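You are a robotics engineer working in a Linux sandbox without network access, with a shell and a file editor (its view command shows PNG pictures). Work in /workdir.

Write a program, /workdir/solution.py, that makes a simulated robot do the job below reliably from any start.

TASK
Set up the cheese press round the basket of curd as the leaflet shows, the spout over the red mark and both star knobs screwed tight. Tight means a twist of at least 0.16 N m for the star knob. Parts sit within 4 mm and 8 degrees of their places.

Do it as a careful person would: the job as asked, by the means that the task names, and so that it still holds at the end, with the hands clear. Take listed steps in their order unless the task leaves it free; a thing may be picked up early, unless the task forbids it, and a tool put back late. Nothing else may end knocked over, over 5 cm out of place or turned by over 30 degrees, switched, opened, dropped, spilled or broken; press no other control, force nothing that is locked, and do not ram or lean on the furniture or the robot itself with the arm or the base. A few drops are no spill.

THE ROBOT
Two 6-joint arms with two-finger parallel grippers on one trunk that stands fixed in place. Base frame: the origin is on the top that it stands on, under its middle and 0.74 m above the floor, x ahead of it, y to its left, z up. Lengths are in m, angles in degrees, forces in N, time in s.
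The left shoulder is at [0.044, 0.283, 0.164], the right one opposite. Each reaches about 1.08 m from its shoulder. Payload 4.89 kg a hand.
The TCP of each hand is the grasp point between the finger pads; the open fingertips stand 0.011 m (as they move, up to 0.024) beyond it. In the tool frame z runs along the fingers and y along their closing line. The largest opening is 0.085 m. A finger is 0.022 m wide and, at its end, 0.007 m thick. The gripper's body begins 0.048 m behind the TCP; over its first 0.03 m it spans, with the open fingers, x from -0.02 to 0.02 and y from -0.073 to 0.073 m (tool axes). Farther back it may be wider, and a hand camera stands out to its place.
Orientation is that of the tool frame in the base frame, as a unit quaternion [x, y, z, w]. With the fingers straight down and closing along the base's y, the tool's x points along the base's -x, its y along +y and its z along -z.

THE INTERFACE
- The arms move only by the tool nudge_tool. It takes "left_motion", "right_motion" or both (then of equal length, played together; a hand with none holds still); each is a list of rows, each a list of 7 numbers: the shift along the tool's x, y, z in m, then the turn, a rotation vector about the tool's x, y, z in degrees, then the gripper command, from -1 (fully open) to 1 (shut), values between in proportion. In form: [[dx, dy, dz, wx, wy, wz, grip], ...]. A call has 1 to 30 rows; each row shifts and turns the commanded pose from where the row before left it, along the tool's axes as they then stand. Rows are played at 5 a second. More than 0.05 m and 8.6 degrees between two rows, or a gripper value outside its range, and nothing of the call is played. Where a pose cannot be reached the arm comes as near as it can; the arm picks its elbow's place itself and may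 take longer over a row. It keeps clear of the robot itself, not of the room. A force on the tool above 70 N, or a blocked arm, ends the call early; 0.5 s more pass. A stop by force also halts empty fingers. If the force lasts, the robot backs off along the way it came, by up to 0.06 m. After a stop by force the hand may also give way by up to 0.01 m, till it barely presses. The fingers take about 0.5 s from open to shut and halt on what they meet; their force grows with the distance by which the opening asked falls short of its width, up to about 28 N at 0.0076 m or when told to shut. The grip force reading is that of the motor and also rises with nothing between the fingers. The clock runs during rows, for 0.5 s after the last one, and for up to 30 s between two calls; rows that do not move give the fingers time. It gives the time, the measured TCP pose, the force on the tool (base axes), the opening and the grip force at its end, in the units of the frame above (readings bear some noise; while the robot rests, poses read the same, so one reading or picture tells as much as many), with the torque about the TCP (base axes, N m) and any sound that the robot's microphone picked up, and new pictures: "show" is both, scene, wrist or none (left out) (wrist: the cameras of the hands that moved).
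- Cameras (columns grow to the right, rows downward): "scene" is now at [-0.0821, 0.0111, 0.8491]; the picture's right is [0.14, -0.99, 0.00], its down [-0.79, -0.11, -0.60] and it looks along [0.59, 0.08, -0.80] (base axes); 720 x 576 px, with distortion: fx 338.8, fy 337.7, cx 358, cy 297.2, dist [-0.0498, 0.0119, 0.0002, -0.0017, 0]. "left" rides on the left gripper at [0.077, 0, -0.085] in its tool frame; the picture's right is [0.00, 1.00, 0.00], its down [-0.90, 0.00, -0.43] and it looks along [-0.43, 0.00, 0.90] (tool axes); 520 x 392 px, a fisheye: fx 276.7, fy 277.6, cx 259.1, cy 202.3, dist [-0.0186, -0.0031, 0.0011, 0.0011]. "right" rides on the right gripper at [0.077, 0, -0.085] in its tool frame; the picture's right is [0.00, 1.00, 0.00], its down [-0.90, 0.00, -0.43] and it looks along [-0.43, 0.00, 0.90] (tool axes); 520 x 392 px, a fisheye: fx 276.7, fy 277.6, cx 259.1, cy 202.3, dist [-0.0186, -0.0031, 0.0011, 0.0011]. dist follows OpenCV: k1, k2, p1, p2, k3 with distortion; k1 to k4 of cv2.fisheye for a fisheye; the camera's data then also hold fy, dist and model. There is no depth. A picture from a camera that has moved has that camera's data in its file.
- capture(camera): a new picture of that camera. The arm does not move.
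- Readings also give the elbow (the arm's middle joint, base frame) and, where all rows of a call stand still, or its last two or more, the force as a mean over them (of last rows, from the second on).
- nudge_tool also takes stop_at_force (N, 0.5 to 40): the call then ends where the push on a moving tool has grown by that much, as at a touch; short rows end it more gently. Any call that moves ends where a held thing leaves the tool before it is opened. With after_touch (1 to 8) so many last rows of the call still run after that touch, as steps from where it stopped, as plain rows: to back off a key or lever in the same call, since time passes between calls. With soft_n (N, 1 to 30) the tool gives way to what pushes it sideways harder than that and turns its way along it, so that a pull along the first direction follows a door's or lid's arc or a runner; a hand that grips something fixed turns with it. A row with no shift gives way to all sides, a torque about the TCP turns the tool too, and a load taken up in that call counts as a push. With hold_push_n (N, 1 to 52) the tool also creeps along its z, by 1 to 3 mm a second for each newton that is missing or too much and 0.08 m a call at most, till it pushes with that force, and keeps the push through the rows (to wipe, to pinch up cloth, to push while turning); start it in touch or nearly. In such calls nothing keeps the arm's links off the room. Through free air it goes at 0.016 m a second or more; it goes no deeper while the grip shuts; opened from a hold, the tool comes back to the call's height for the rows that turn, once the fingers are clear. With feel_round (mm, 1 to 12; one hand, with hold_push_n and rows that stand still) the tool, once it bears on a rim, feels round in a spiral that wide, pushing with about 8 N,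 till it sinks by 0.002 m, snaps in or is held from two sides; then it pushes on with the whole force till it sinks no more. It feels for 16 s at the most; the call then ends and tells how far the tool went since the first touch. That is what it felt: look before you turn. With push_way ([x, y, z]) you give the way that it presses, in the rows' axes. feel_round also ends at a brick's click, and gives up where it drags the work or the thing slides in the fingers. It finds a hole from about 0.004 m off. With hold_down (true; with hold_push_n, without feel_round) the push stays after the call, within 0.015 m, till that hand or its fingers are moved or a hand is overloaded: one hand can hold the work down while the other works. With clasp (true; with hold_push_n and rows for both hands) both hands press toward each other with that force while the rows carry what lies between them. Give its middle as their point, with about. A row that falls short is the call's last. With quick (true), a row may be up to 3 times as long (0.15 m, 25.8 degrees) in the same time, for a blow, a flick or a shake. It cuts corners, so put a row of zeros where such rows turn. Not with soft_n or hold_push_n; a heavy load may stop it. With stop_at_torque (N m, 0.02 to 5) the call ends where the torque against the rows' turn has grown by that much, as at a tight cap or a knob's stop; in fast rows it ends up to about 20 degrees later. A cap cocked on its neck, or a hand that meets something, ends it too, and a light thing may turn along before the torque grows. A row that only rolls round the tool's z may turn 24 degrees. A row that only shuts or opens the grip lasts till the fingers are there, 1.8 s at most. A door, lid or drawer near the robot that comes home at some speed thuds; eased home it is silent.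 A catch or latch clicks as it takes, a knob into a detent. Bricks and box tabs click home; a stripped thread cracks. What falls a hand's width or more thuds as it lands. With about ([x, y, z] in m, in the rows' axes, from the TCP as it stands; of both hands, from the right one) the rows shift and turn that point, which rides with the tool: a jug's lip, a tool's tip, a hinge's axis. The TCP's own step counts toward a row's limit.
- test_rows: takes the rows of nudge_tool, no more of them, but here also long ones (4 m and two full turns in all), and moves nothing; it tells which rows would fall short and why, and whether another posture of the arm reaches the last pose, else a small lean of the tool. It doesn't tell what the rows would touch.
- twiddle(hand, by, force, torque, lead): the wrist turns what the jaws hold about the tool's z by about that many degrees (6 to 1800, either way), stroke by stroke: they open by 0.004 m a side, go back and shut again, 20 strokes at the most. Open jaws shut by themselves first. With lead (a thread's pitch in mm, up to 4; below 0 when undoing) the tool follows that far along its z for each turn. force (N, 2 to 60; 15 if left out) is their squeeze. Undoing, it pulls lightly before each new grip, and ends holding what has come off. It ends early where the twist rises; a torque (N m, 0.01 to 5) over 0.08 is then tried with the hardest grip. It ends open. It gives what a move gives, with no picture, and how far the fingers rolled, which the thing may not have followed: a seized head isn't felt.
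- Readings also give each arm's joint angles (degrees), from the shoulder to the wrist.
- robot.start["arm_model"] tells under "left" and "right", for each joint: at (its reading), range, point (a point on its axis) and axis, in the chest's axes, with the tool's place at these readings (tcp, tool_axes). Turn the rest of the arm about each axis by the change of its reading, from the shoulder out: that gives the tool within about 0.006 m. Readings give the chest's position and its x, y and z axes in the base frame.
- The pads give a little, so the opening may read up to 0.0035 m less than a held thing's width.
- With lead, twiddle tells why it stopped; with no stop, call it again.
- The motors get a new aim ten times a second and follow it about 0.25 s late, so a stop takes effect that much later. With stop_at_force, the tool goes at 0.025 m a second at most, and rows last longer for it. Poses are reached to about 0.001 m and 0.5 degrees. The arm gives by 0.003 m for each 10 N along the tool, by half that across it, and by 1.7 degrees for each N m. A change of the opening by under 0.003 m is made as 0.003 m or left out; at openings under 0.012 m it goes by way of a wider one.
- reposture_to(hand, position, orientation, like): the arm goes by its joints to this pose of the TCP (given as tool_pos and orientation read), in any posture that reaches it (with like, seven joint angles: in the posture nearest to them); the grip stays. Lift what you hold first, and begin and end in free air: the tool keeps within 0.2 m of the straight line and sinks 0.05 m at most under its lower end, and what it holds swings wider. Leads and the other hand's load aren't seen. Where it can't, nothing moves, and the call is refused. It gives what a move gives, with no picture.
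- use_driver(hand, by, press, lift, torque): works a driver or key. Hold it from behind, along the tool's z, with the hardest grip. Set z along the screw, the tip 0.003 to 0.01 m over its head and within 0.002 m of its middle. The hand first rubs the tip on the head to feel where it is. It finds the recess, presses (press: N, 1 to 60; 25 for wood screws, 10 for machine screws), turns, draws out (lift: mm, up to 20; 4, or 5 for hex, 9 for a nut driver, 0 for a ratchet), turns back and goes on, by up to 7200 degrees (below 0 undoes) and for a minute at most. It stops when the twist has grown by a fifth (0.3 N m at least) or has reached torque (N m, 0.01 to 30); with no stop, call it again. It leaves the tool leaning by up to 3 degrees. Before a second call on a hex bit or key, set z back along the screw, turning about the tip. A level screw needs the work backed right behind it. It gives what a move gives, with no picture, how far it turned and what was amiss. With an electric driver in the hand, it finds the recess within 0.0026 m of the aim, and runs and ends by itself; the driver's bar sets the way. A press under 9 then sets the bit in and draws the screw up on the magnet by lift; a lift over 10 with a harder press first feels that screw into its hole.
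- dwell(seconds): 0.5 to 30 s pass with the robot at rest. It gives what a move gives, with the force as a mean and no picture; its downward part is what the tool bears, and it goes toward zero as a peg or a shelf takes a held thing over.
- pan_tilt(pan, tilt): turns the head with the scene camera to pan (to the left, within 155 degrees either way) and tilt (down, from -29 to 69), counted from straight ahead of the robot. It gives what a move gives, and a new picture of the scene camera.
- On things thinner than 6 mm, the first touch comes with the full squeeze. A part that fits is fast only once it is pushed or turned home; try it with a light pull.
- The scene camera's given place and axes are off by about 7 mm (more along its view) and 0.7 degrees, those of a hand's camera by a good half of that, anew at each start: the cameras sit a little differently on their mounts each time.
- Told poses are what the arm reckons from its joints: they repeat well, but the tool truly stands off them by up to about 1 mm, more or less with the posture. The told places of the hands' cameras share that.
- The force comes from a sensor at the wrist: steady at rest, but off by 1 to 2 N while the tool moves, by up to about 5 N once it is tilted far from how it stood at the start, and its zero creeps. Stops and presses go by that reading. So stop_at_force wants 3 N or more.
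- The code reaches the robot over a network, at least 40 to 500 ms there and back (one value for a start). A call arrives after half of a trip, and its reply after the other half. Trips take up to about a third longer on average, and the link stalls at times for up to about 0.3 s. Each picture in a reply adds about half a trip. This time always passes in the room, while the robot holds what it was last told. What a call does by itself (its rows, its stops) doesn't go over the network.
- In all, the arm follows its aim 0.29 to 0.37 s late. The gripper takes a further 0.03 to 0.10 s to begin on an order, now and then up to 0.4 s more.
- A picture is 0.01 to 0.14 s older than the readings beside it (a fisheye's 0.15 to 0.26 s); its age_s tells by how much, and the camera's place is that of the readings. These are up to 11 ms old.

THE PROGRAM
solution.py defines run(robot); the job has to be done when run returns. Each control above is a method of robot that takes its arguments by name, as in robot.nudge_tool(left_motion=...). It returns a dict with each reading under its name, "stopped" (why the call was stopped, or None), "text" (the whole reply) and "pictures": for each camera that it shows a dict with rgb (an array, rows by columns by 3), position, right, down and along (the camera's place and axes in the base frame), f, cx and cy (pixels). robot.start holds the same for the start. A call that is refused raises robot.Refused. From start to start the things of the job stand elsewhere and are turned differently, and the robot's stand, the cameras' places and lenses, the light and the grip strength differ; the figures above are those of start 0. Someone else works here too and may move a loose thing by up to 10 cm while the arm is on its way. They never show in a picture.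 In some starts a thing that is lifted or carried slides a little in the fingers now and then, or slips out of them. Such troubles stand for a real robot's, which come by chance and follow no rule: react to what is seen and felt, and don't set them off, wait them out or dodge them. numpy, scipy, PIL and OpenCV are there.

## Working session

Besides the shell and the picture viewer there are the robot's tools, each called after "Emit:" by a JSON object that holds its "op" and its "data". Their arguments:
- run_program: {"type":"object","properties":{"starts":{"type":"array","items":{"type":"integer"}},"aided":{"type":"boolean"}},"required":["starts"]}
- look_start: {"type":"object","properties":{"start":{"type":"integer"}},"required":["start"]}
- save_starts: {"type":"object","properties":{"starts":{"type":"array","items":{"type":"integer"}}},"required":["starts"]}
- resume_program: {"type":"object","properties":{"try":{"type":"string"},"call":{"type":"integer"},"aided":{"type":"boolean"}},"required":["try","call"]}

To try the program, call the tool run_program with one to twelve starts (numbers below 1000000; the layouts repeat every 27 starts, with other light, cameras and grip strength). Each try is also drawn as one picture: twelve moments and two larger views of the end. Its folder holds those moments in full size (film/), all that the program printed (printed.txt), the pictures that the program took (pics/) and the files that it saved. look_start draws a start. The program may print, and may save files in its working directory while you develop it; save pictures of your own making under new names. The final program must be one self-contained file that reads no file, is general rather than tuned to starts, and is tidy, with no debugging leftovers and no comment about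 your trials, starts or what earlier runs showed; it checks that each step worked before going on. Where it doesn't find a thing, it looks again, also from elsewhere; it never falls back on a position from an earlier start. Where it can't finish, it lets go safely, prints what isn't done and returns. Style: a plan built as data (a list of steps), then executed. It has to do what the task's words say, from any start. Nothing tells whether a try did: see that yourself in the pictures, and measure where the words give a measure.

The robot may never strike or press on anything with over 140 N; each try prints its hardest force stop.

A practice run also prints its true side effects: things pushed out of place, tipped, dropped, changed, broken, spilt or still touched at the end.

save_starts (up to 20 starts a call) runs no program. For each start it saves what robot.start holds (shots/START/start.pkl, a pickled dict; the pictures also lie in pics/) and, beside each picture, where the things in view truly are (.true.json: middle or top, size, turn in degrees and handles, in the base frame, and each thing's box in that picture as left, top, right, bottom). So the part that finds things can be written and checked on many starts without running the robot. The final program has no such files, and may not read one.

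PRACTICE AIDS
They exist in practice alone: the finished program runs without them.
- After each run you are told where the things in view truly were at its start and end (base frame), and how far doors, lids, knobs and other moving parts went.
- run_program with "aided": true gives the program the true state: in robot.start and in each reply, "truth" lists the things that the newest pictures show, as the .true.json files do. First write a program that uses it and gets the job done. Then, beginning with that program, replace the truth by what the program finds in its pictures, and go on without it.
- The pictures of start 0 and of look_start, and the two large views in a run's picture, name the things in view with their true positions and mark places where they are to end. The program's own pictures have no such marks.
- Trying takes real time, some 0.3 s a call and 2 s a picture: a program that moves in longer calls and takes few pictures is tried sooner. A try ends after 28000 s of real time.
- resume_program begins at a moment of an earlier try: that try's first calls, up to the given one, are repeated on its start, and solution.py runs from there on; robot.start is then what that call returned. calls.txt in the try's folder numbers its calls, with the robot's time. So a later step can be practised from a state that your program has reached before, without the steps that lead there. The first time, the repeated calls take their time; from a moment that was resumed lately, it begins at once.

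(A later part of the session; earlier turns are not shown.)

```bash
cd /workdir && cat src/c_shapes.py src/d_sight.py
```

```text
# ---------------------------------------------------------------- the things of the job

# A contrast weighs the step in brightness, warmth and greenness from outside an edge to inside it.
PALE_WOOD, PINE, DARK_WOOD, CARD = (2.0, -2.0, 3.0), (2.5, -2.5, 12.0), (-2.0, 0, -10.0), (0.3, -1.0, 0)
GREY, WHITE, BLACK, RED, HOLE = (0, -3.0, 0), (1.5, -1.8, 0), (-1.0, -1.5, 0), (0, 0, -4.0), (-2.0, 0, 0)
RIB, CURD, PEG_TOP = (2.0, 0, 0), (-1.5, 2.0, 0), (3.0, 0, 0)
ALWAYS, FAR_SIDE, NEAR_SIDE = 0, 1, -1

TABLE_TOP, BOARD_TOP, BATTEN_TOP = 0.0, 0.016, 0.024
PRESS_TOP, ROD_TOP, ROD_REACH = 0.031, 0.191, 0.095
LEAFLET_RIDGE = np.array([0.0, 0.0565, 0.266])


def edge_points(points, along, out, contrast, side=ALWAYS):
    """Rows of place, direction along the edge, direction out of the thing, contrast and side."""
    columns = [np.broadcast_to(c, (len(points), 3)) for c in (points, along, out, contrast)]
    return np.column_stack(columns + [np.full(len(points), side)])


def ring(radius, z, contrast, count, side=ALWAYS, x=0.0, lobes=0.0):
    angle = (np.arange(count) + 0.5) * 2 * np.pi / count
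    reach = radius - lobes * np.cos(6 * angle)
    points = np.column_stack([x + reach * np.cos(angle), reach * np.sin(angle), np.full(count, z)])
    along = np.roll(points, -1, axis=0) - np.roll(points, 1, axis=0)
    along /= np.linalg.norm(along, axis=1, keepdims=True)
    return edge_points(points, along, np.cross(along, UP), contrast, side)


def straight(start, end, out, contrast, count, side=ALWAYS):
    along = np.subtract(end, start)
    return edge_points(np.linspace(start, end, count), along / np.linalg.norm(along), out, contrast, side)


def rectangle(half_x, half_y, z, corner, contrast, step, side=ALWAYS, y=0.0):
    a, b = half_x - corner, half_y - corner
    return np.vstack([line for s in (-1, 1) for line in (
        straight((-a, y + s * half_y, z), (a, y + s * half_y, z), (0, s, 0), contrast, int(2 * a / step) + 2, side),
        straight((s * half_x, y - b, z), (s * half_x, y + b, z), (s, 0, 0), contrast, int(2 * b / step) + 2, side))])


def ring_of_balls(reach, heights, radius, count):
    return np.vstack([np.column_stack([ring(reach, z, GREY, count)[:, :3], np.full(count, radius)]) for z in heights])


def sheet_of_balls(half_x, low, high, radius):
    """Balls over a flat sheet that runs along x and from the (y, z) of low to that of high."""
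    rows = np.linspace(low, high, int(np.hypot(*np.subtract(high, low)) / (1.4 * radius)) + 2)
    count = int(2 * half_x / (1.4 * radius)) + 2
    return np.vstack([rod_of_balls((-half_x, *row), (half_x, *row), radius, count) for row in rows])


@dataclass(eq=False)
class Shape:
    """A thing in its own frame, whose origin is the middle of its foot."""
    name: str
    rims: list                  # edges that are fixed on the thing
    flanks: list                # upright cylinders: x, radius, foot, top, contrast
    balls: np.ndarray
    turns: tuple = (0,)         # the yaws at which it looks different
    rests: tuple = (BOARD_TOP, TABLE_TOP)
    grain: float = 0.002        # the step in which it is searched for
    spout: float = np.inf       # the x beyond which its edges are a spout's
    any_ground: bool = False    # whether its edges may have any contrast

    def edges(self, eye):
        """The edges that show from an eye at that place in the thing's frame."""
        rows = list(self.rims)
        for x, radius, foot, top, contrast in self.flanks:
            distance, toward = np.hypot(eye[0] - x, eye[1]), np.arctan2(eye[1], eye[0] - x)
            if distance < radius + 0.012:
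                continue
            for angle in toward + np.array([-1, 1]) * np.arccos(radius / distance):
                out = np.array([np.cos(angle), np.sin(angle), 0])
                rows.append(straight(radius * out + (x, 0, foot), radius * out + (x, 0, top), out, contrast,
                                     int((top - foot) / 0.005) + 2))
        rows = np.vstack(rows)
        return rows[np.sum((rows[:, :3] - eye) * rows[:, 6:9], axis=1) * rows[:, 12] >= 0]


RODS = (-ROD_REACH, ROD_REACH)
PRESS = Shape(
    "press", [rectangle(0.12, 0.078, PRESS_TOP, 0.014, PALE_WOOD, 0.008),
              rectangle(0.02, 0.006, PRESS_TOP, 0.002, RED, 0.005, y=-0.072)],
    [(x, 0.005, 0.045, 0.186, GREY) for x in RODS],
    np.vstack([sheet_of_balls(0.108, (-0.066, 0.013), (0.066, 0.013), 0.017)]
              + [rod_of_balls((x, 0, 0.035), (x, 0, ROD_TOP - 0.005), 0.0055, 20) for x in RODS]),
    turns=range(0, 360, 6), rests=(TABLE_TOP,), grain=0.004)
LEAFLET = Shape(
    "leaflet", [rectangle(0.21, 0.0965, 0.002, 0.01, CARD, 0.02),
                straight(LEAFLET_RIDGE - (0.2, 0, 0), LEAFLET_RIDGE + (0.2, 0, 0), (0, 0.5, 0.87), CARD, 20)]
    + [straight((s * 0.21, -0.082, 0.027), (s * 0.21, 0.051, 0.257), (s, 0, 0), CARD, 12) for s in (-1, 1)], [],
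    np.vstack([sheet_of_balls(0.204, (-0.093, 0.006), (0.053, 0.26), 0.008),
               sheet_of_balls(0.198, (-0.06, -0.008), (0.084, -0.008), 0.016)]
              + [rod_of_balls((x, 0.06, 0.01), (x, 0.025, 0.2), 0.012, 12) for x in (-0.13, 0.13)]),
    turns=range(0, 360, 3), rests=(TABLE_TOP,), grain=0.006)
PAN = Shape(
    "whey pan", [ring(0.0616, 0.022, GREY, 56)[2:-2], ring(0.0493, 0.008, RIB, 28)]
    + [straight((0.067, s * 0.0103, 0.016), (0.089, s * 0.0103, 0.016), (0, s, 0), GREY, 12) for s in (-1, 1)], [],
    np.vstack([ring_of_balls(0.054, [0.014], 0.009, 28), ring_of_balls(0.036, [0.0], 0.011, 14),
               ring_of_balls(0.015, [-0.004], 0.016, 5), rod_of_balls((0.07, 0, 0.014), (0.084, 0, 0.014), 0.011, 2)]),
    turns=range(0, 360, 10), grain=0.003, spout=0.065)
BASKET = Shape(
    "curd basket", [ring(0.045, 0.09, WHITE, 48, FAR_SIDE), ring(0.045, 0.0, WHITE, 32, NEAR_SIDE),
                    ring(0.041, 0.05, CURD, 32, FAR_SIDE)],
    [(0, 0.045, 0.008, 0.085, WHITE)],
    np.vstack([ring_of_balls(0.036, (0.009, 0.024, 0.039, 0.054, 0.068, 0.081), 0.01, 18),
               rod_of_balls((0, 0, 0.025), (0, 0, 0.025), 0.03, 1)]), grain=0.003)
DISC = Shape(
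    "pressing disc", [ring(0.04, 0.012, PINE, 48, FAR_SIDE), ring(0.0395, 0.001, PINE, 48, NEAR_SIDE)], [],
    np.vstack([ring_of_balls(0.033, [0.005], 0.007, 20), ring_of_balls(0.019, [0.004], 0.008, 10),
               rod_of_balls((0, 0, 0.012), (0, 0, 0.037), 0.01, 4)]))
PEG = Shape("disc's peg", [ring(0.0095, 0.046, PEG_TOP, 32, FAR_SIDE)], [(0, 0.01, 0.03, 0.044, PEG_TOP)], DISC.balls)
BLOCK = Shape(
    "pressing block", [ring(0.02, 0.05, DARK_WOOD, 32, FAR_SIDE), ring(0.0195, 0.0, DARK_WOOD, 24, NEAR_SIDE),
                       ring(0.0106, 0.05, HOLE, 24)],
    [(0, 0.02, 0.005, 0.045, DARK_WOOD)], ring_of_balls(0.011, (0.009, 0.02, 0.031, 0.042), 0.0095, 8))
BORE = Shape("block's bore", BLOCK.rims[2:], [], BLOCK.balls)
BAR = Shape(
    "cross bar", [rectangle(0.118, 0.02, z, 0.007, PINE, 0.008, side) for z, side in ((0.02, FAR_SIDE), (0.001, NEAR_SIDE))]
    + [ring(0.0056, 0.02, HOLE, 16, x=x) for x in RODS], [],
    sheet_of_balls(0.108, (-0.01, 0.01), (0.01, 0.01), 0.011),
    turns=range(0, 180, 3), rests=(BATTEN_TOP, BOARD_TOP, TABLE_TOP))
COLLAR = Shape(
    "thrust collar", [ring(0.013, 0.018, WHITE, 32), ring(0.0054, 0.018, HOLE, 16)], [],
    ring_of_balls(0.005, [0.009], 0.009, 6), grain=0.0015)
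KNOB = Shape(
    "star knob", [ring(0.019, 0.024, contrast, 48, side, lobes=0.0017) for contrast, side in ((BLACK, FAR_SIDE), (GREY, NEAR_SIDE))], [],
    ring_of_balls(0.009, [0.013], 0.012, 6), turns=range(0, 60, 15), grain=0.0015)


@dataclass(eq=False)
class Part:
    """How a shape is taken and where on the press it belongs."""
    shape: Shape
    seated: Shape               # what shows of it once it is in place
    grasps: list                # tool poses in its frame
    width: float                # the opening that reads while it is held
    opening: float              # the opening with which the fingers come and go
    entry: float                # the height of its foot where it starts to go in
    seat: float                 # the height of its foot once it is in
    slack: float                # how far off it may be and still go in
    spins: tuple = range(0, 360, 30)    # the yaws, from the press's, at which it may sit
    leans: tuple = (0, 7, -7, 14, -14)  # how the hand may lean to take it
    roll: float = 0.0           # the best roll of the wrist for setting it down
    overtravel: float = 0.003   # how far below its seat it is aimed


def rim_grasps(radius, z, angles):
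    return [pose(yaw=angle) @ pose(radius, 0, z, flip) @ DOWN for angle in angles for flip in (90, -90)]


def middle_grasps(z, step):
    return [pose(0, 0, z, yaw) @ DOWN for yaw in range(0, 360, step)]


PARTS = {part.shape: part for part in (
    Part(PAN, PAN, rim_grasps(0.0603, 0.036, (35, 145, 160, 180, 200, 215, 325)), 0.0044, 0.022,
         entry=PRESS_TOP, seat=0.027, slack=0.002, spins=(-90,), leans=(0,)),
    Part(BASKET, BASKET, rim_grasps(0.0435, 0.088, range(0, 360, 30)), 0.0052, 0.028,
         entry=0.049, seat=0.031, slack=0.002, leans=(0,)),
    Part(DISC, PEG, middle_grasps(0.049, 30), 0.02, 0.036, entry=0.121, seat=0.081, slack=0.0018),
    Part(BLOCK, BORE, middle_grasps(0.054, 30), 0.0396, 0.055, entry=0.127, seat=0.093, slack=0.001),
    Part(BAR, BAR, middle_grasps(0.025, 180), 0.04, 0.06, entry=ROD_TOP, seat=0.143, slack=0.001, spins=(0, 180)),
    Part(COLLAR, COLLAR, middle_grasps(0.0265, 30), 0.026, 0.044, entry=ROD_TOP, seat=0.163, slack=0.0008,
         overtravel=-0.0005),
    Part(KNOB, KNOB, middle_grasps(0.03, 60), 0.0344, 0.055, entry=ROD_TOP, seat=ROD_TOP, slack=0.0015,
         spins=range(0, 360, 15), roll=150))}


# ---------------------------------------------------------------- seeing

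TONES = np.array([[1 / 3, 1 / 3, 1 / 3], [1, 0, -1], [-0.5, 1, -0.5]])    # of the logarithm of red, green, blue
ANY_CONTRAST = np.array([1.5, 1.5, 5.0])
NO_BALLS = np.empty((0, 4))

# How far a fit may take a thing from where it was thought to be: m along, degrees about its axes.
STANDING = np.array([0.02, 0.02, 0.0002, 0.01, 0.01, 20])
ANY_HEIGHT = np.array([0.02, 0.02, 0.01, 0.01, 0.01, 20])
UNCALIBRATED = np.array([0.02, 0.02, 0.008, 0.7, 0.7, 20])
FIXED = np.array([0.0003, 0.0003, 0.0002, 0.01, 0.01, 0.1])
GRIPPED = np.array([0.002, 0.001, 0.0001, 0.01, 0.01, 1])
SLIPPED = np.array([0.006, 0.001, 0.006, 1, 6, 2])
MOUNT_PLAY = np.array([0.004, 0.004, 0.004, 0.5, 0.5, 0.5])


class Camera:
    """A lens, and how it sits on its mount compared with its told place."""

    def __init__(self, picture):
        self.focal = np.array([picture["f"], picture.get("fy", picture["f"])])
        self.centre = np.array([picture["cx"], picture["cy"]])
        self.dist = np.asarray(picture.get("dist", np.zeros(5)), float)
        self.fisheye = picture.get("model") == "fisheye"
        self.mount = np.eye(4)

    def pixels(self, points):
        x, y, z = points.T
        k = self.dist
        off_axis = np.hypot(x, y) + 1e-9
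        angle = np.arctan2(off_axis, z)
        if self.fisheye:
            flat = points[:, :2] * (angle * np.polyval([*k[::-1], 1], angle ** 2) / off_axis)[:, None]
        else:
            a, b = x / np.maximum(z, 1e-3), y / np.maximum(z, 1e-3)
            r2 = a * a + b * b
            scale = np.polyval([k[4], k[1], k[0], 1], r2) + 2 * (k[3] * a + k[2] * b)
            flat = np.column_stack([a * scale + k[3] * r2, b * scale + k[2] * r2])
        return np.where(angle[:, None] < 1.07, flat * self.focal + self.centre, -100.0)


class View:
    """A picture, with the balls that stood in its way."""

    def __init__(self, camera, picture, screens=NO_BALLS):
        self.camera, self.screens = camera, screens
        self.rgb = picture["rgb"].astype(np.float32)
        self.told = np.eye(4)
        self.told[:3, :3] = Rotation.from_matrix(np.column_stack([picture[k] for k in ("right", "down", "along")])).as_matrix()
        self.told[:3, 3] = picture["position"]

    @property
    def frame(self):
        return self.told @ self.camera.mount

    def pixels(self, points):
        return self.camera.pixels(apply(inverse(self.frame), points))

    def shows(self, points, screens=NO_BALLS):
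        """Which points lie inside the picture and behind no ball."""
        pixels = self.pixels(points)
        inside = np.all((pixels > 3) & (pixels < np.array(self.rgb.shape[1::-1]) - 4), axis=1)
        balls, eye = np.vstack([self.screens, screens]), self.frame[:3, 3]
        centres, rays = balls[:, :3] - eye, points - eye
        length = np.linalg.norm(rays, axis=1, keepdims=True)
        depth = rays @ centres.T / length
        pierced = np.sum(centres ** 2, axis=1) - depth ** 2 < balls[:, 3] ** 2
        return inside & ~np.any(pierced & (depth > 0.015) & (depth < length - balls[:, 3]), axis=1)

    def sample(self, pixels):
        return cv2.remap(self.rgb, pixels.astype(np.float32), None, cv2.INTER_LINEAR, borderMode=cv2.BORDER_REPLICATE)


@dataclass
class Sighting:
    frame: np.ndarray
    quality: float      # the share of the edges in view that were found where the shape has them
    shown: float        # the share of the shape's edges that was in view
    whole: bool = True  # whether its spout, if it has one, was found too


def match_edges(view, shape, frame, width, screens):
    """Seeks each edge across its course: the points, the pixels found, the way across, their strength."""
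    every = shape.edges(apply(inverse(frame), view.frame[:3, 3]))
    edges = every[view.shows(apply(frame, every[:, :3]), screens)]
    if not len(edges):
        return np.empty((0, 3)), np.empty((0, 2)), np.empty((0, 2)), np.empty(0), len(every)
    here, ahead, outside = (view.pixels(apply(frame, edges[:, :3] + step))
                            for step in (0, 2e-4 * edges[:, 3:6], 2e-4 * edges[:, 6:9]))
    along = (ahead - here) / (np.linalg.norm(ahead - here, axis=1, keepdims=True) + 1e-9)
    across = along[:, ::-1] * (1, -1)
    across *= np.sign(np.sum(across * (outside - here), axis=1, keepdims=True))
    steps = np.arange(-np.ceil(2 * width) - 3, np.ceil(2 * width) + 4) / 2
    line = here[:, None] + steps[:, None] * across[:, None]
    colours = np.mean([view.sample(line + k * along[:, None]) for k in (-1, 0, 1)], axis=0)
    change = (colours[:, :-4] - colours[:, 4:]) / (colours.mean(axis=1, keepdims=True) + 10) @ TONES.T
    drop = np.linalg.norm(change * ANY_CONTRAST, axis=2) - 0.08 if shape.any_ground else np.einsum("nst,nt->ns", change, edges[:, 9:12])
    steps = steps[2:-2]
    best = np.argmax((drop * np.exp(-0.5 * (steps / width) ** 2))[:, 1:-1], axis=1) + 1
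    before, peak, after = (drop[np.arange(len(best)), best + k] for k in (-1, 0, 1))
    offset = steps[best] + 0.5 * np.clip((before - after) / np.minimum(2 * (before + after - 2 * peak), -1e-6), -1, 1)
    return edges[:, :3], here + offset[:, None] * across, across, peak, len(every)


def fit(shape, guess, views, error, play=STANDING, screens=NO_BALLS, pivot=None, calibrate=False):
    """Lays a shape's edges on those in the views, from a guess that is off by up to about error.

    The play counts in the pivot's axes, else in the thing's. With calibrate, the camera's mount is fitted too."""
    camera = views[0].camera
    mount, pivot = camera.mount, guess if pivot is None else pivot
    play = np.concatenate([play, MOUNT_PLAY]) if calibrate else play
    change = np.zeros(len(play))

    def placed(values):
        if calibrate:
            camera.mount = mount @ twist(values[6:9], values[9:])
        return pivot @ twist(values[:3], values[3:6]) @ inverse(pivot) @ guess

    def misses(values):
        frame = placed(values)
        return np.concatenate([np.sum((view.pixels(apply(frame, points)) - found) * across, axis=1)
                               for view, (points, found, across, _, _) in zip(views, matches)])

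    for share in (1, 1, 0.5, 0.5, 0.25, 0.1, 0, 0):
        frame = placed(change)
        widths = [np.clip(share * error * view.camera.focal[0] / np.linalg.norm(view.frame[:3, 3] - frame[:3, 3]), 2, 30)
                  for view in views]
        matches = [match_edges(view, shape, frame, width, screens) for view, width in zip(views, widths)]
        strength = np.concatenate([match[3] for match in matches])
        if len(strength) < 8:
            return Sighting(placed(0 * change), 0.0, 0.0)
        miss = misses(change)
        slopes = np.column_stack([(misses(change + 1e-3 * unit) - miss) * 1e3 for unit in np.diag(play)])
        step = np.zeros(len(play))
        for scale in np.array([1, 0.6, 0.4, 0.25, 0.25, 0.25]) * max(widths):
            weight = np.clip(strength - 0.1, 0, 0.5) * 2 / (1 + ((miss + slopes @ step) / scale) ** 2) / scale ** 2
            step = -np.linalg.solve(slopes.T @ (weight[:, None] * slopes) + np.eye(len(play)),
                                    slopes.T @ (weight * miss) + change / play)
        change = change + step * play
    agreeing = (np.abs(misses(change)) < 1) & (strength > 0.2)
    on_spout = np.concatenate([match[0][:, 0] for match in matches]) > shape.spout
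    return Sighting(placed(change), float(agreeing.mean()), len(strength) / sum(match[4] for match in matches),
                    shape.spout == np.inf or np.sum(agreeing & on_spout) >= 11 * len(views))


def likely_places(view, shape, middle, radius, rest, count):
    """Slides a shape's outline over the picture, as if it stood at the height rest, and gives the best poses."""
    eye, grain = view.frame[:3, 3], shape.grain
    posts = [ring(r, z, contrast, 8, x=x) for x, r, foot, top, contrast in shape.flanks
             for z in np.arange(foot + 0.02, top, 0.035)]
    edges = np.vstack(shape.rims + posts)
    rim = int(np.hypot(edges[:, 0], edges[:, 1]).max() / grain) + 3
    span = 2 * int(radius / grain) + 1
    axis = (np.arange(span + 2 * rim) - span // 2 - rim) * grain
    xs, ys = np.meshgrid(middle[0] + axis, middle[1] + axis, indexing="ij")

    @lru_cache(maxsize=None)
    def level(z):
        points = np.dstack([xs, ys, np.full(xs.shape, rest + z)])
        sparse = points[::4, ::4]
        shown = view.shows(sparse.reshape(-1, 3)).reshape(sparse.shape[:2]).repeat(4, 0).repeat(4, 1)
        colours = view.sample(view.pixels(points.reshape(-1, 3)).reshape(*xs.shape, 2))
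        return np.log(cv2.GaussianBlur(colours, (0, 0), 0.8) + 10), shown[:len(axis), :len(axis)]

    @lru_cache(maxsize=None)
    def response(z, contrast, side, direction):
        colours, shown = level(z)
        out_x, out_y = np.cos(direction * np.pi / 8), np.sin(direction * np.pi / 8)
        slope_x, slope_y = np.gradient(colours @ (np.array(contrast) @ TONES))
        facing = ((xs - eye[0]) * out_x + (ys - eye[1]) * out_y) * side >= 0
        return (np.clip(-4 * (slope_x * out_x + slope_y * out_y), -0.6, 0.6) * shown * facing).astype(np.float32)

    scores = np.zeros((len(shape.turns), span, span), np.float32)
    for score, yaw in zip(scores, shape.turns):
        cells = np.round(apply(pose(yaw=yaw), edges[:, :3])[:, :2] / grain).astype(int) + rim
        directions = np.round((np.degrees(np.arctan2(edges[:, 7], edges[:, 6])) + yaw) / 22.5).astype(int) % 16
        for edge, (i, j), direction in zip(edges, cells, directions):
            score += response(edge[2], tuple(edge[9:12]), edge[12], direction)[i:i + span, j:j + span]
    places, near = [], max(rim // 2, 6)
    for _ in range(count):
        k, i, j = np.unravel_index(scores.argmax(), scores.shape)
        places.append(pose(xs[i + rim, 0], ys[0, j + rim], rest, shape.turns[k]))
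        alike = np.abs(wrap(np.array(shape.turns) - shape.turns[k])) < 90
        scores[alike, max(i - near, 0):i + near, max(j - near, 0):j + near] = -1
    return places


def find(view, shape, middle, radius, play=STANDING, count=4):
    """Sightings of a shape within radius of a point, the best first and each place only once."""
    sightings = [fit(shape, guess, [view], 2.5 * shape.grain, play)
                 for rest in shape.rests for guess in likely_places(view, shape, middle, radius, rest, count)]
    distinct = []
    for sighting in sorted(sightings, key=lambda s: -s.quality * min(s.shown, 0.7) - s.whole):
        if all(apart(sighting.frame, other.frame) > 0.024 for other in distinct):
            distinct.append(sighting)
    return distinct
```

```bash
cd /workdir && cat src/e_arm.py src/f_bench.py
```

```text
# ---------------------------------------------------------------- driving an arm

class Setback(Exception):
    """Something did not go as it should."""


class Arm:
    """One arm with its latest readings. Every move starts from the measured pose."""

    def __init__(self, robot, hand):
        self.robot, self.hand = robot, hand
        self.camera = Camera(robot.start["pictures"][hand])
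        self.calibrated = False
        self.held = None            # the thing in its fingers, with its frame counted from the tool's
        self.read(robot.start)
        self.grip = float(np.clip(1 - 2 * self.gap / WIDE_OPEN, -1, 1))

    def read(self, reply):
        self.reply = reply
        self.tool = twist(reply[f"{self.hand}_tool_pos"])
        self.tool[:3, :3] = Rotation.from_quat(reply[f"{self.hand}_orientation"]).as_matrix()
        self.joints = np.delete(reply[f"{self.hand}_joint angles"], 2)
        self.gap = reply[f"{self.hand}_finger_gap"]
        self.force = np.array(reply[f"{self.hand}_wrist_force"])
        self.moment = np.array(reply[f"{self.hand}_moment"])

    @property
    def load(self):
        return self.held.balls() if self.held else NO_BALLS

    def elbow_up(self):
        """Whether the arm stands in the posture that joints_for reckons with."""
        ahead, _ = arm_axes(self.hand, -SIDE[self.hand] * np.radians(self.joints[0]))
        return self.joints[2] > 0 and ahead @ (self.tool[:3, 3] - arm_base(self.hand)) > 0

    def balls(self):
        return np.vstack([arm_balls(self.hand, self.joints),
                          moved_balls(self.tool, np.vstack([hand_balls(round(self.gap, 3)), self.load]))])

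    def play(self, poses, **options):
        """Goes through the poses, one a row, and tells whether nothing stopped it."""
        rows = [[*map(float, apply(inverse(a), b[:3, 3])), *map(float, turn_between(a, b)), self.grip]
                for a, b in zip([self.tool] + poses, poses)]
        for first in range(0, len(rows), 30):
            self.read(self.robot.nudge_tool(**{f"{self.hand}_motion": rows[first:first + 30]}, **options))
            if self.reply["stopped"]:
                return False
        return True

    def follow(self, poses):
        """Goes through free air, and makes sure that it arrives."""
        arrived = self.play(poses)
        if not arrived or np.linalg.norm(self.tool[:3, 3] - poses[-1][:3, 3]) > 0.012:
            raise Setback(f"the {self.hand} arm did not arrive ({self.reply['stopped'] or 'it fell short'})")

    def refold(self, goal):
        """Goes to a pose by its joints, elbow up, and tells whether it could."""
        try:
            self.read(self.robot.reposture_to(
                hand=self.hand, position=goal[:3, 3].tolist(), orientation=Rotation.from_matrix(goal[:3, :3]).as_quat().tolist(),
                like=np.insert(joints_for(self.hand, goal), 2, 0).tolist()))
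        except self.robot.Refused:
            return False
        return self.elbow_up()

    def move(self, goal, step=0.02):
        self.follow(line(self.tool, goal, step))

    def settle(self, goal, within=0.0005):
        """Moves to the goal, and makes up for what is missing."""
        for _ in range(5):
            if np.linalg.norm(self.tool[:3, 3] - goal[:3, 3]) < within and np.linalg.norm(turn_between(self.tool, goal)) < 0.3:
                break
            self.move(goal, 0.015)

    def feel(self, goal, force=4.0, step=0.002):
        """Moves gently toward the goal, and tells whether it touched something on the way."""
        return not self.play(line(self.tool, goal, step), stop_at_force=force)

    def rest(self, rows=3, **options):
        return self.play([self.tool] * rows, **options)

    def jaws(self, gap):
        self.grip = float(np.clip(1 - 2 * gap / WIDE_OPEN, -1, 1))
        self.rest(1)

    def look(self):
        self.rest(1, show="wrist")
        fingers = moved_balls(self.tool, hand_balls(round(self.gap, 3))) + (0, 0, 0, 0.002)
        return View(self.camera, self.reply["pictures"][self.hand], fingers)


# ---------------------------------------------------------------- what stands where, and the ways between

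HOVER = 0.045           # how far a hand stands back before it takes something
OVER_RODS = 0.215       # the height of a carried part's foot over the press
LOOKOUT = 0.28          # the height of a hand that looks about
BULGES = [(swing, lean, -lean, 0, 0, 0) for lean in (0, 15) for swing in (0, -15, 15)]    # detours, in joint angles
SURE = 0.65             # the quality from which a sighting is believed


@dataclass(eq=False)
class Thing:
    shape: Shape
    frame: np.ndarray

    def balls(self):
        return moved_balls(self.frame, self.shape.balls)


@dataclass
class Way:
    """How to take a loose part and put it in its place."""
    thing: Thing
    arm: Arm
    grasp: np.ndarray
    lean: float
    spin: float = 0.0
    score: float = 0.0

    @property
    def tool(self):
        return self.thing.frame @ self.grasp @ twist(turn=(self.lean, 0, 0))


def backed(tool, distance):
    return tool @ twist((0, 0, -distance))


def balls_of(things):
    return np.vstack([NO_BALLS] + [thing.balls() for thing in things if thing])


def folded(hand):
    """The room that a parked arm takes, however it is turned."""
    return rod_of_balls(arm_base(hand), arm_base(hand) + 0.6 * UP, 0.23, 7)


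def facing(hand, point, z, roll=0.0):
    """The fingers straight down over a point, the wrist rolled that far from its middle."""
    x, y = np.subtract(point[:2], arm_base(hand)[:2])
    heading = np.arctan2(y, x) + SIDE[hand] * np.arcsin(min(1.0, WRIST_OFFSET / np.hypot(x, y)))
    return pose(point[0], point[1], z, np.degrees(heading) + roll) @ DOWN


def roll_of(hand, tool):
    return wrap(yaw_of(tool @ DOWN) - yaw_of(facing(hand, tool[:2, 3], 0) @ DOWN))


def within_reach(hand, tool):
    """The pose, drawn toward the arm's base as far as it takes to reach it."""
    inward = (arm_base(hand) - tool[:3, 3]) * (1, 1, 0)
    for distance in np.arange(0, np.linalg.norm(inward) - 0.55, 0.006):
        nearer = shifted(tool, inward * distance / np.linalg.norm(inward))
        if joints_for(hand, nearer) is not None:
            return nearer
    return tool


def room(hand, tool, obstacles, gap=WIDE_OPEN, load=NO_BALLS):
    """The room to spare round an arm at a tool pose; below 0 where it cannot be there."""
    joints = joints_for(hand, tool)
    if joints is None:
        return -1.0
    links = arm_balls(hand, joints)
    gripper = moved_balls(tool, np.vstack([hand_balls(round(gap, 3)), load]))
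    return min(room_between(links, obstacles) - 0.008, room_between(gripper, obstacles) - 0.002,
               room_between(gripper, links[:SHOULDER_BALLS]) - 0.015)


class Bench:
    """What the robot knows of its workplace."""

    def __init__(self, robot, wanted):
        self.robot = robot
        self.arms = [Arm(robot, hand) for hand in SIDE]
        self.head = Camera(robot.start["pictures"]["scene"])
        self.working = None         # the arm for which the other has made way
        self.press = self.leaflet = self.leaflet_home = None
        self.wanted = wanted        # shape and x on the press of the parts still to be put
        self.loose = []             # parts that have been seen and are not yet on the press
        self.stack = []             # parts on the press, with frames counted from the press's
        self.clues = []             # where parts were before they went missing

    def other(self, arm):
        return self.arms[1 - self.arms.index(arm)]

    def stacked(self):
        return moved_balls(self.press.frame, balls_of(self.stack))

    def furniture(self):
        """What is in an arm's way everywhere."""
        return np.vstack([HEAD_POST, balls_of([self.press, self.leaflet])])

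    def obstacles(self, but=None):
        return np.vstack([self.furniture(), self.stacked(), balls_of(thing for thing in self.loose if thing is not but)])

    def seat_of(self, shape, x):
        """A part's place in the press's frame: on a rod, or in line with the part below it."""
        middle = self.stack[-1].frame[:2, 3] if shape in (BASKET, DISC, BLOCK) and self.stack else (x, 0)
        return pose(*middle, PARTS[shape].seat)

    # ------------------------------------------------------------ moving about

    def route(self, arm, goal):
        """Poses that lead clear of everything to the goal, or None."""
        obstacles = np.vstack([self.obstacles(), self.other(arm).balls() + (0, 0, 0, 0.015)])

        def spare(tool):
            return room(arm.hand, tool, obstacles, arm.gap, arm.load)

        start, least = arm.tool, spare(goal)
        if least < 0 or not arm.elbow_up():
            return None
        for margin, height, bulge in product((0.015, 0.003), (0.0, 0.26, 0.31, 0.37, 0.45), BULGES):
            if height == 0 and (apart(start, goal) > 0.12 or any(bulge)):
                continue
            rise, drop = (within_reach(arm.hand, at_height(end, max(height, end[2, 3]))) for end in (start, goal))
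            first, last = (joints_for(arm.hand, tool) for tool in (rise, drop))
            if first is None or last is None:
                continue
            middle = (first + last) / 2 + bulge
            across = sweep(arm.hand, first, middle) + sweep(arm.hand, middle, last)
            poses = line(start, rise, 0.03) + across + line(drop, goal, 0.03)
            needed = max(-0.5, min(margin, spare(start) - 0.003, least - 0.003))
            if all(tool[2, 3] > min(rise[2, 3], drop[2, 3]) - 0.01 for tool in across) and all(spare(tool) > needed for tool in poses):
                return in_rows(start, poses)
        return None

    def reach(self, arm, *goals):
        """Goes to the first of the goals to which there is a clear way, and tells whether there was one."""
        self.take_turn(arm)
        poses = next(filter(None, (self.route(arm, goal) for goal in goals)), None)
        if poses:
            arm.follow(poses)
        return bool(poses)

    def travel(self, arm, *goals):
        if not self.reach(arm, *goals):
            raise Setback(f"the {arm.hand} arm finds no clear way")

    def beat(self, arm, z):
        """Tool poses along the press and the boards beside it."""
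        return [facing(arm.hand, spot, z) for spot in apply(self.press.frame, [(x, 0, 0) for x in np.arange(-0.4, 0.41, 0.05)])]

    def take_turn(self, arm):
        """Has the other arm make way."""
        if self.working is not arm:
            postures = [joints_for(arm.hand, within_reach(arm.hand, tool)) for z in (0.05, 0.3) for tool in self.beat(arm, z)[::2]]
            if self.other(arm).elbow_up():
                self.park(self.other(arm), np.vstack([arm_balls(arm.hand, joints) for joints in postures if joints is not None]))
            if not arm.elbow_up():
                self.park(arm, self.other(arm).balls())
            self.working = arm

    def park(self, arm, busy):
        """Folds an arm up high, away from the balls busy and from where the leaflet stands or has to go."""
        base, spots = arm_base(arm.hand), []
        now = np.degrees(np.arctan2(*(arm.tool[:3, 3] - base)[1::-1]))
        stands = np.vstack([self.furniture(), balls_of([self.leaflet_home])])
        for swing, radius, z in product(range(-100, 101, 10), (0.3, 0.4), (0.45, 0.6)):
            tool = facing(arm.hand, apply(pose(*base, now + swing), (radius, 0, 0)), z)
            joints = joints_for(arm.hand, tool)
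            if joints is not None and abs(joints[0]) < 75:
                clear = min(room_between(arm_balls(arm.hand, joints), busy) / 0.15,
                            room(arm.hand, tool, stands) / 0.025, 1.0)
                spots.append((clear - 0.001 * abs(swing) - 0.1 * (z - radius), tool))
        for _, tool in sorted(spots, key=lambda spot: -spot[0]):
            if poses := self.route(arm, tool):
                return arm.follow(poses)
            if not arm.elbow_up() and arm.refold(tool):
                return

    def lookouts(self, arm, point, z=LOOKOUT, rolls=(0, 45, -45, 90, -90)):
        """Poses from which a hand's camera sees a point: over it, else nearer to the press."""
        return [within_reach(arm.hand, facing(arm.hand, (1 - share) * point[:2] + share * self.press.frame[:2, 3], z, roll))
                for share in (0, 0.25, 0.5, 0.75) for roll in rolls]

    # ------------------------------------------------------------ choosing a hand and a grasp

    def best_way(self, shape, x, alone=False):
        """The roomiest way to bring a loose part to x on the press, or None. Alone, the other parts do not count."""
        part, target = PARTS[shape], self.press.frame @ self.seat_of(shape, x)
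        rods = moved_balls(self.press.frame, PRESS.balls[PRESS.balls[:, 2] > 0.05]) if part.entry < ROD_TOP else NO_BALLS
        round_seat = np.vstack([HEAD_POST, balls_of([self.leaflet]), rods])

        @lru_cache(maxsize=None)
        def at_seat(hand, rounded):
            tool = target @ np.reshape(rounded, (4, 4))
            spare = min(room(hand, raised(tool, lift), round_seat, part.opening) for lift in (0, OVER_RODS - part.seat))
            return min(spare, 0.02) - 2e-5 * abs(roll_of(hand, tool) - part.roll) * (spare > 0)

        ways = []
        for thing, arm in product((thing for thing in self.loose if thing.shape is shape), self.arms):
            round_thing = np.vstack([self.furniture() if alone else self.obstacles(but=thing), folded(self.other(arm).hand)])
            for grasp in part.grasps:
                for lean in part.leans:
                    way = Way(thing, arm, grasp, lean)
                    spare = min(room(arm.hand, backed(way.tool, back), round_thing, part.opening) for back in (0, HOVER))
                    if spare > 0:
                        seat, way.spin = max((at_seat(arm.hand, tuple((pose(yaw=spin) @ grasp).round(5).flat)), spin)
                                             for spin in part.spins)
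                        way.score = (min(spare, 0.02) + seat - 0.001 * abs(lean) - 1e-5 * abs(roll_of(arm.hand, way.tool))
                                     + 0.015 * (arm is self.working and not alone))
                        if seat > 0:
                            ways.append(way)
                        break
        return max(ways, key=lambda way: way.score, default=None)

    # ------------------------------------------------------------ keeping track of things

    def head_view(self, reply=None):
        picture = (reply or self.robot.capture(camera="scene"))["pictures"]["scene"]
        return View(self.head, picture, np.vstack([arm.balls() for arm in self.arms]))

    def seek_press(self, view, play=STANDING):
        """The press near where it was, and turned much as it was: the pan may hide its mark."""
        frame = at_height(upright(find(view, PRESS, self.press.frame[:2, 3], 0.13, play)[0].frame), TABLE_TOP)
        return frame @ pose(yaw=180 * (frame[:3, 0] @ self.press.frame[:3, 0] < 0))

    def refit_press(self, views, screens=NO_BALLS):
        """Measures the press anew, for it may have been nudged."""
        screens = np.vstack([screens, self.stacked(), balls_of([self.leaflet])])
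        seen = fit(PRESS, self.press.frame, views, 0.005, screens=screens)
        if seen.quality < 0.5:
            seen = fit(PRESS, self.seek_press(views[-1]), views[-1:], 0.005, screens=screens)
        if seen.quality < 0.5:
            raise Setback("the press is not to be seen")
        self.press.frame = at_height(upright(seen.frame), TABLE_TOP)

    def missing(self):
        return Counter(shape for shape, _ in self.wanted) - Counter(thing.shape for thing in self.loose)

    def lose(self, thing):
        self.loose.remove(thing)
        self.clues.append(thing.frame[:3, 3])

    def note(self, view, middle, radius):
        """Strikes off the loose parts that are gone, and looks round a point for those that are missing."""
        for thing in list(self.loose):
            seen = fit(thing.shape, thing.frame, [view], 0.008, screens=self.obstacles(but=thing))
            if seen.shown > 0.7 and (seen.quality < 0.5 or apart(seen.frame, thing.frame) > 0.015):
                self.lose(thing)
        found = [(seen.quality, Thing(shape, upright(seen.frame))) for shape in self.missing()
                 for seen in find(view, shape, middle, radius) if seen.quality > SURE and seen.shown > 0.6 and seen.whole]
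        for _, new in sorted(found, key=lambda item: -item[0]):
            if new.shape in self.missing() and room_between(new.balls(), self.obstacles()) > -0.008:
                self.loose.append(new)
```

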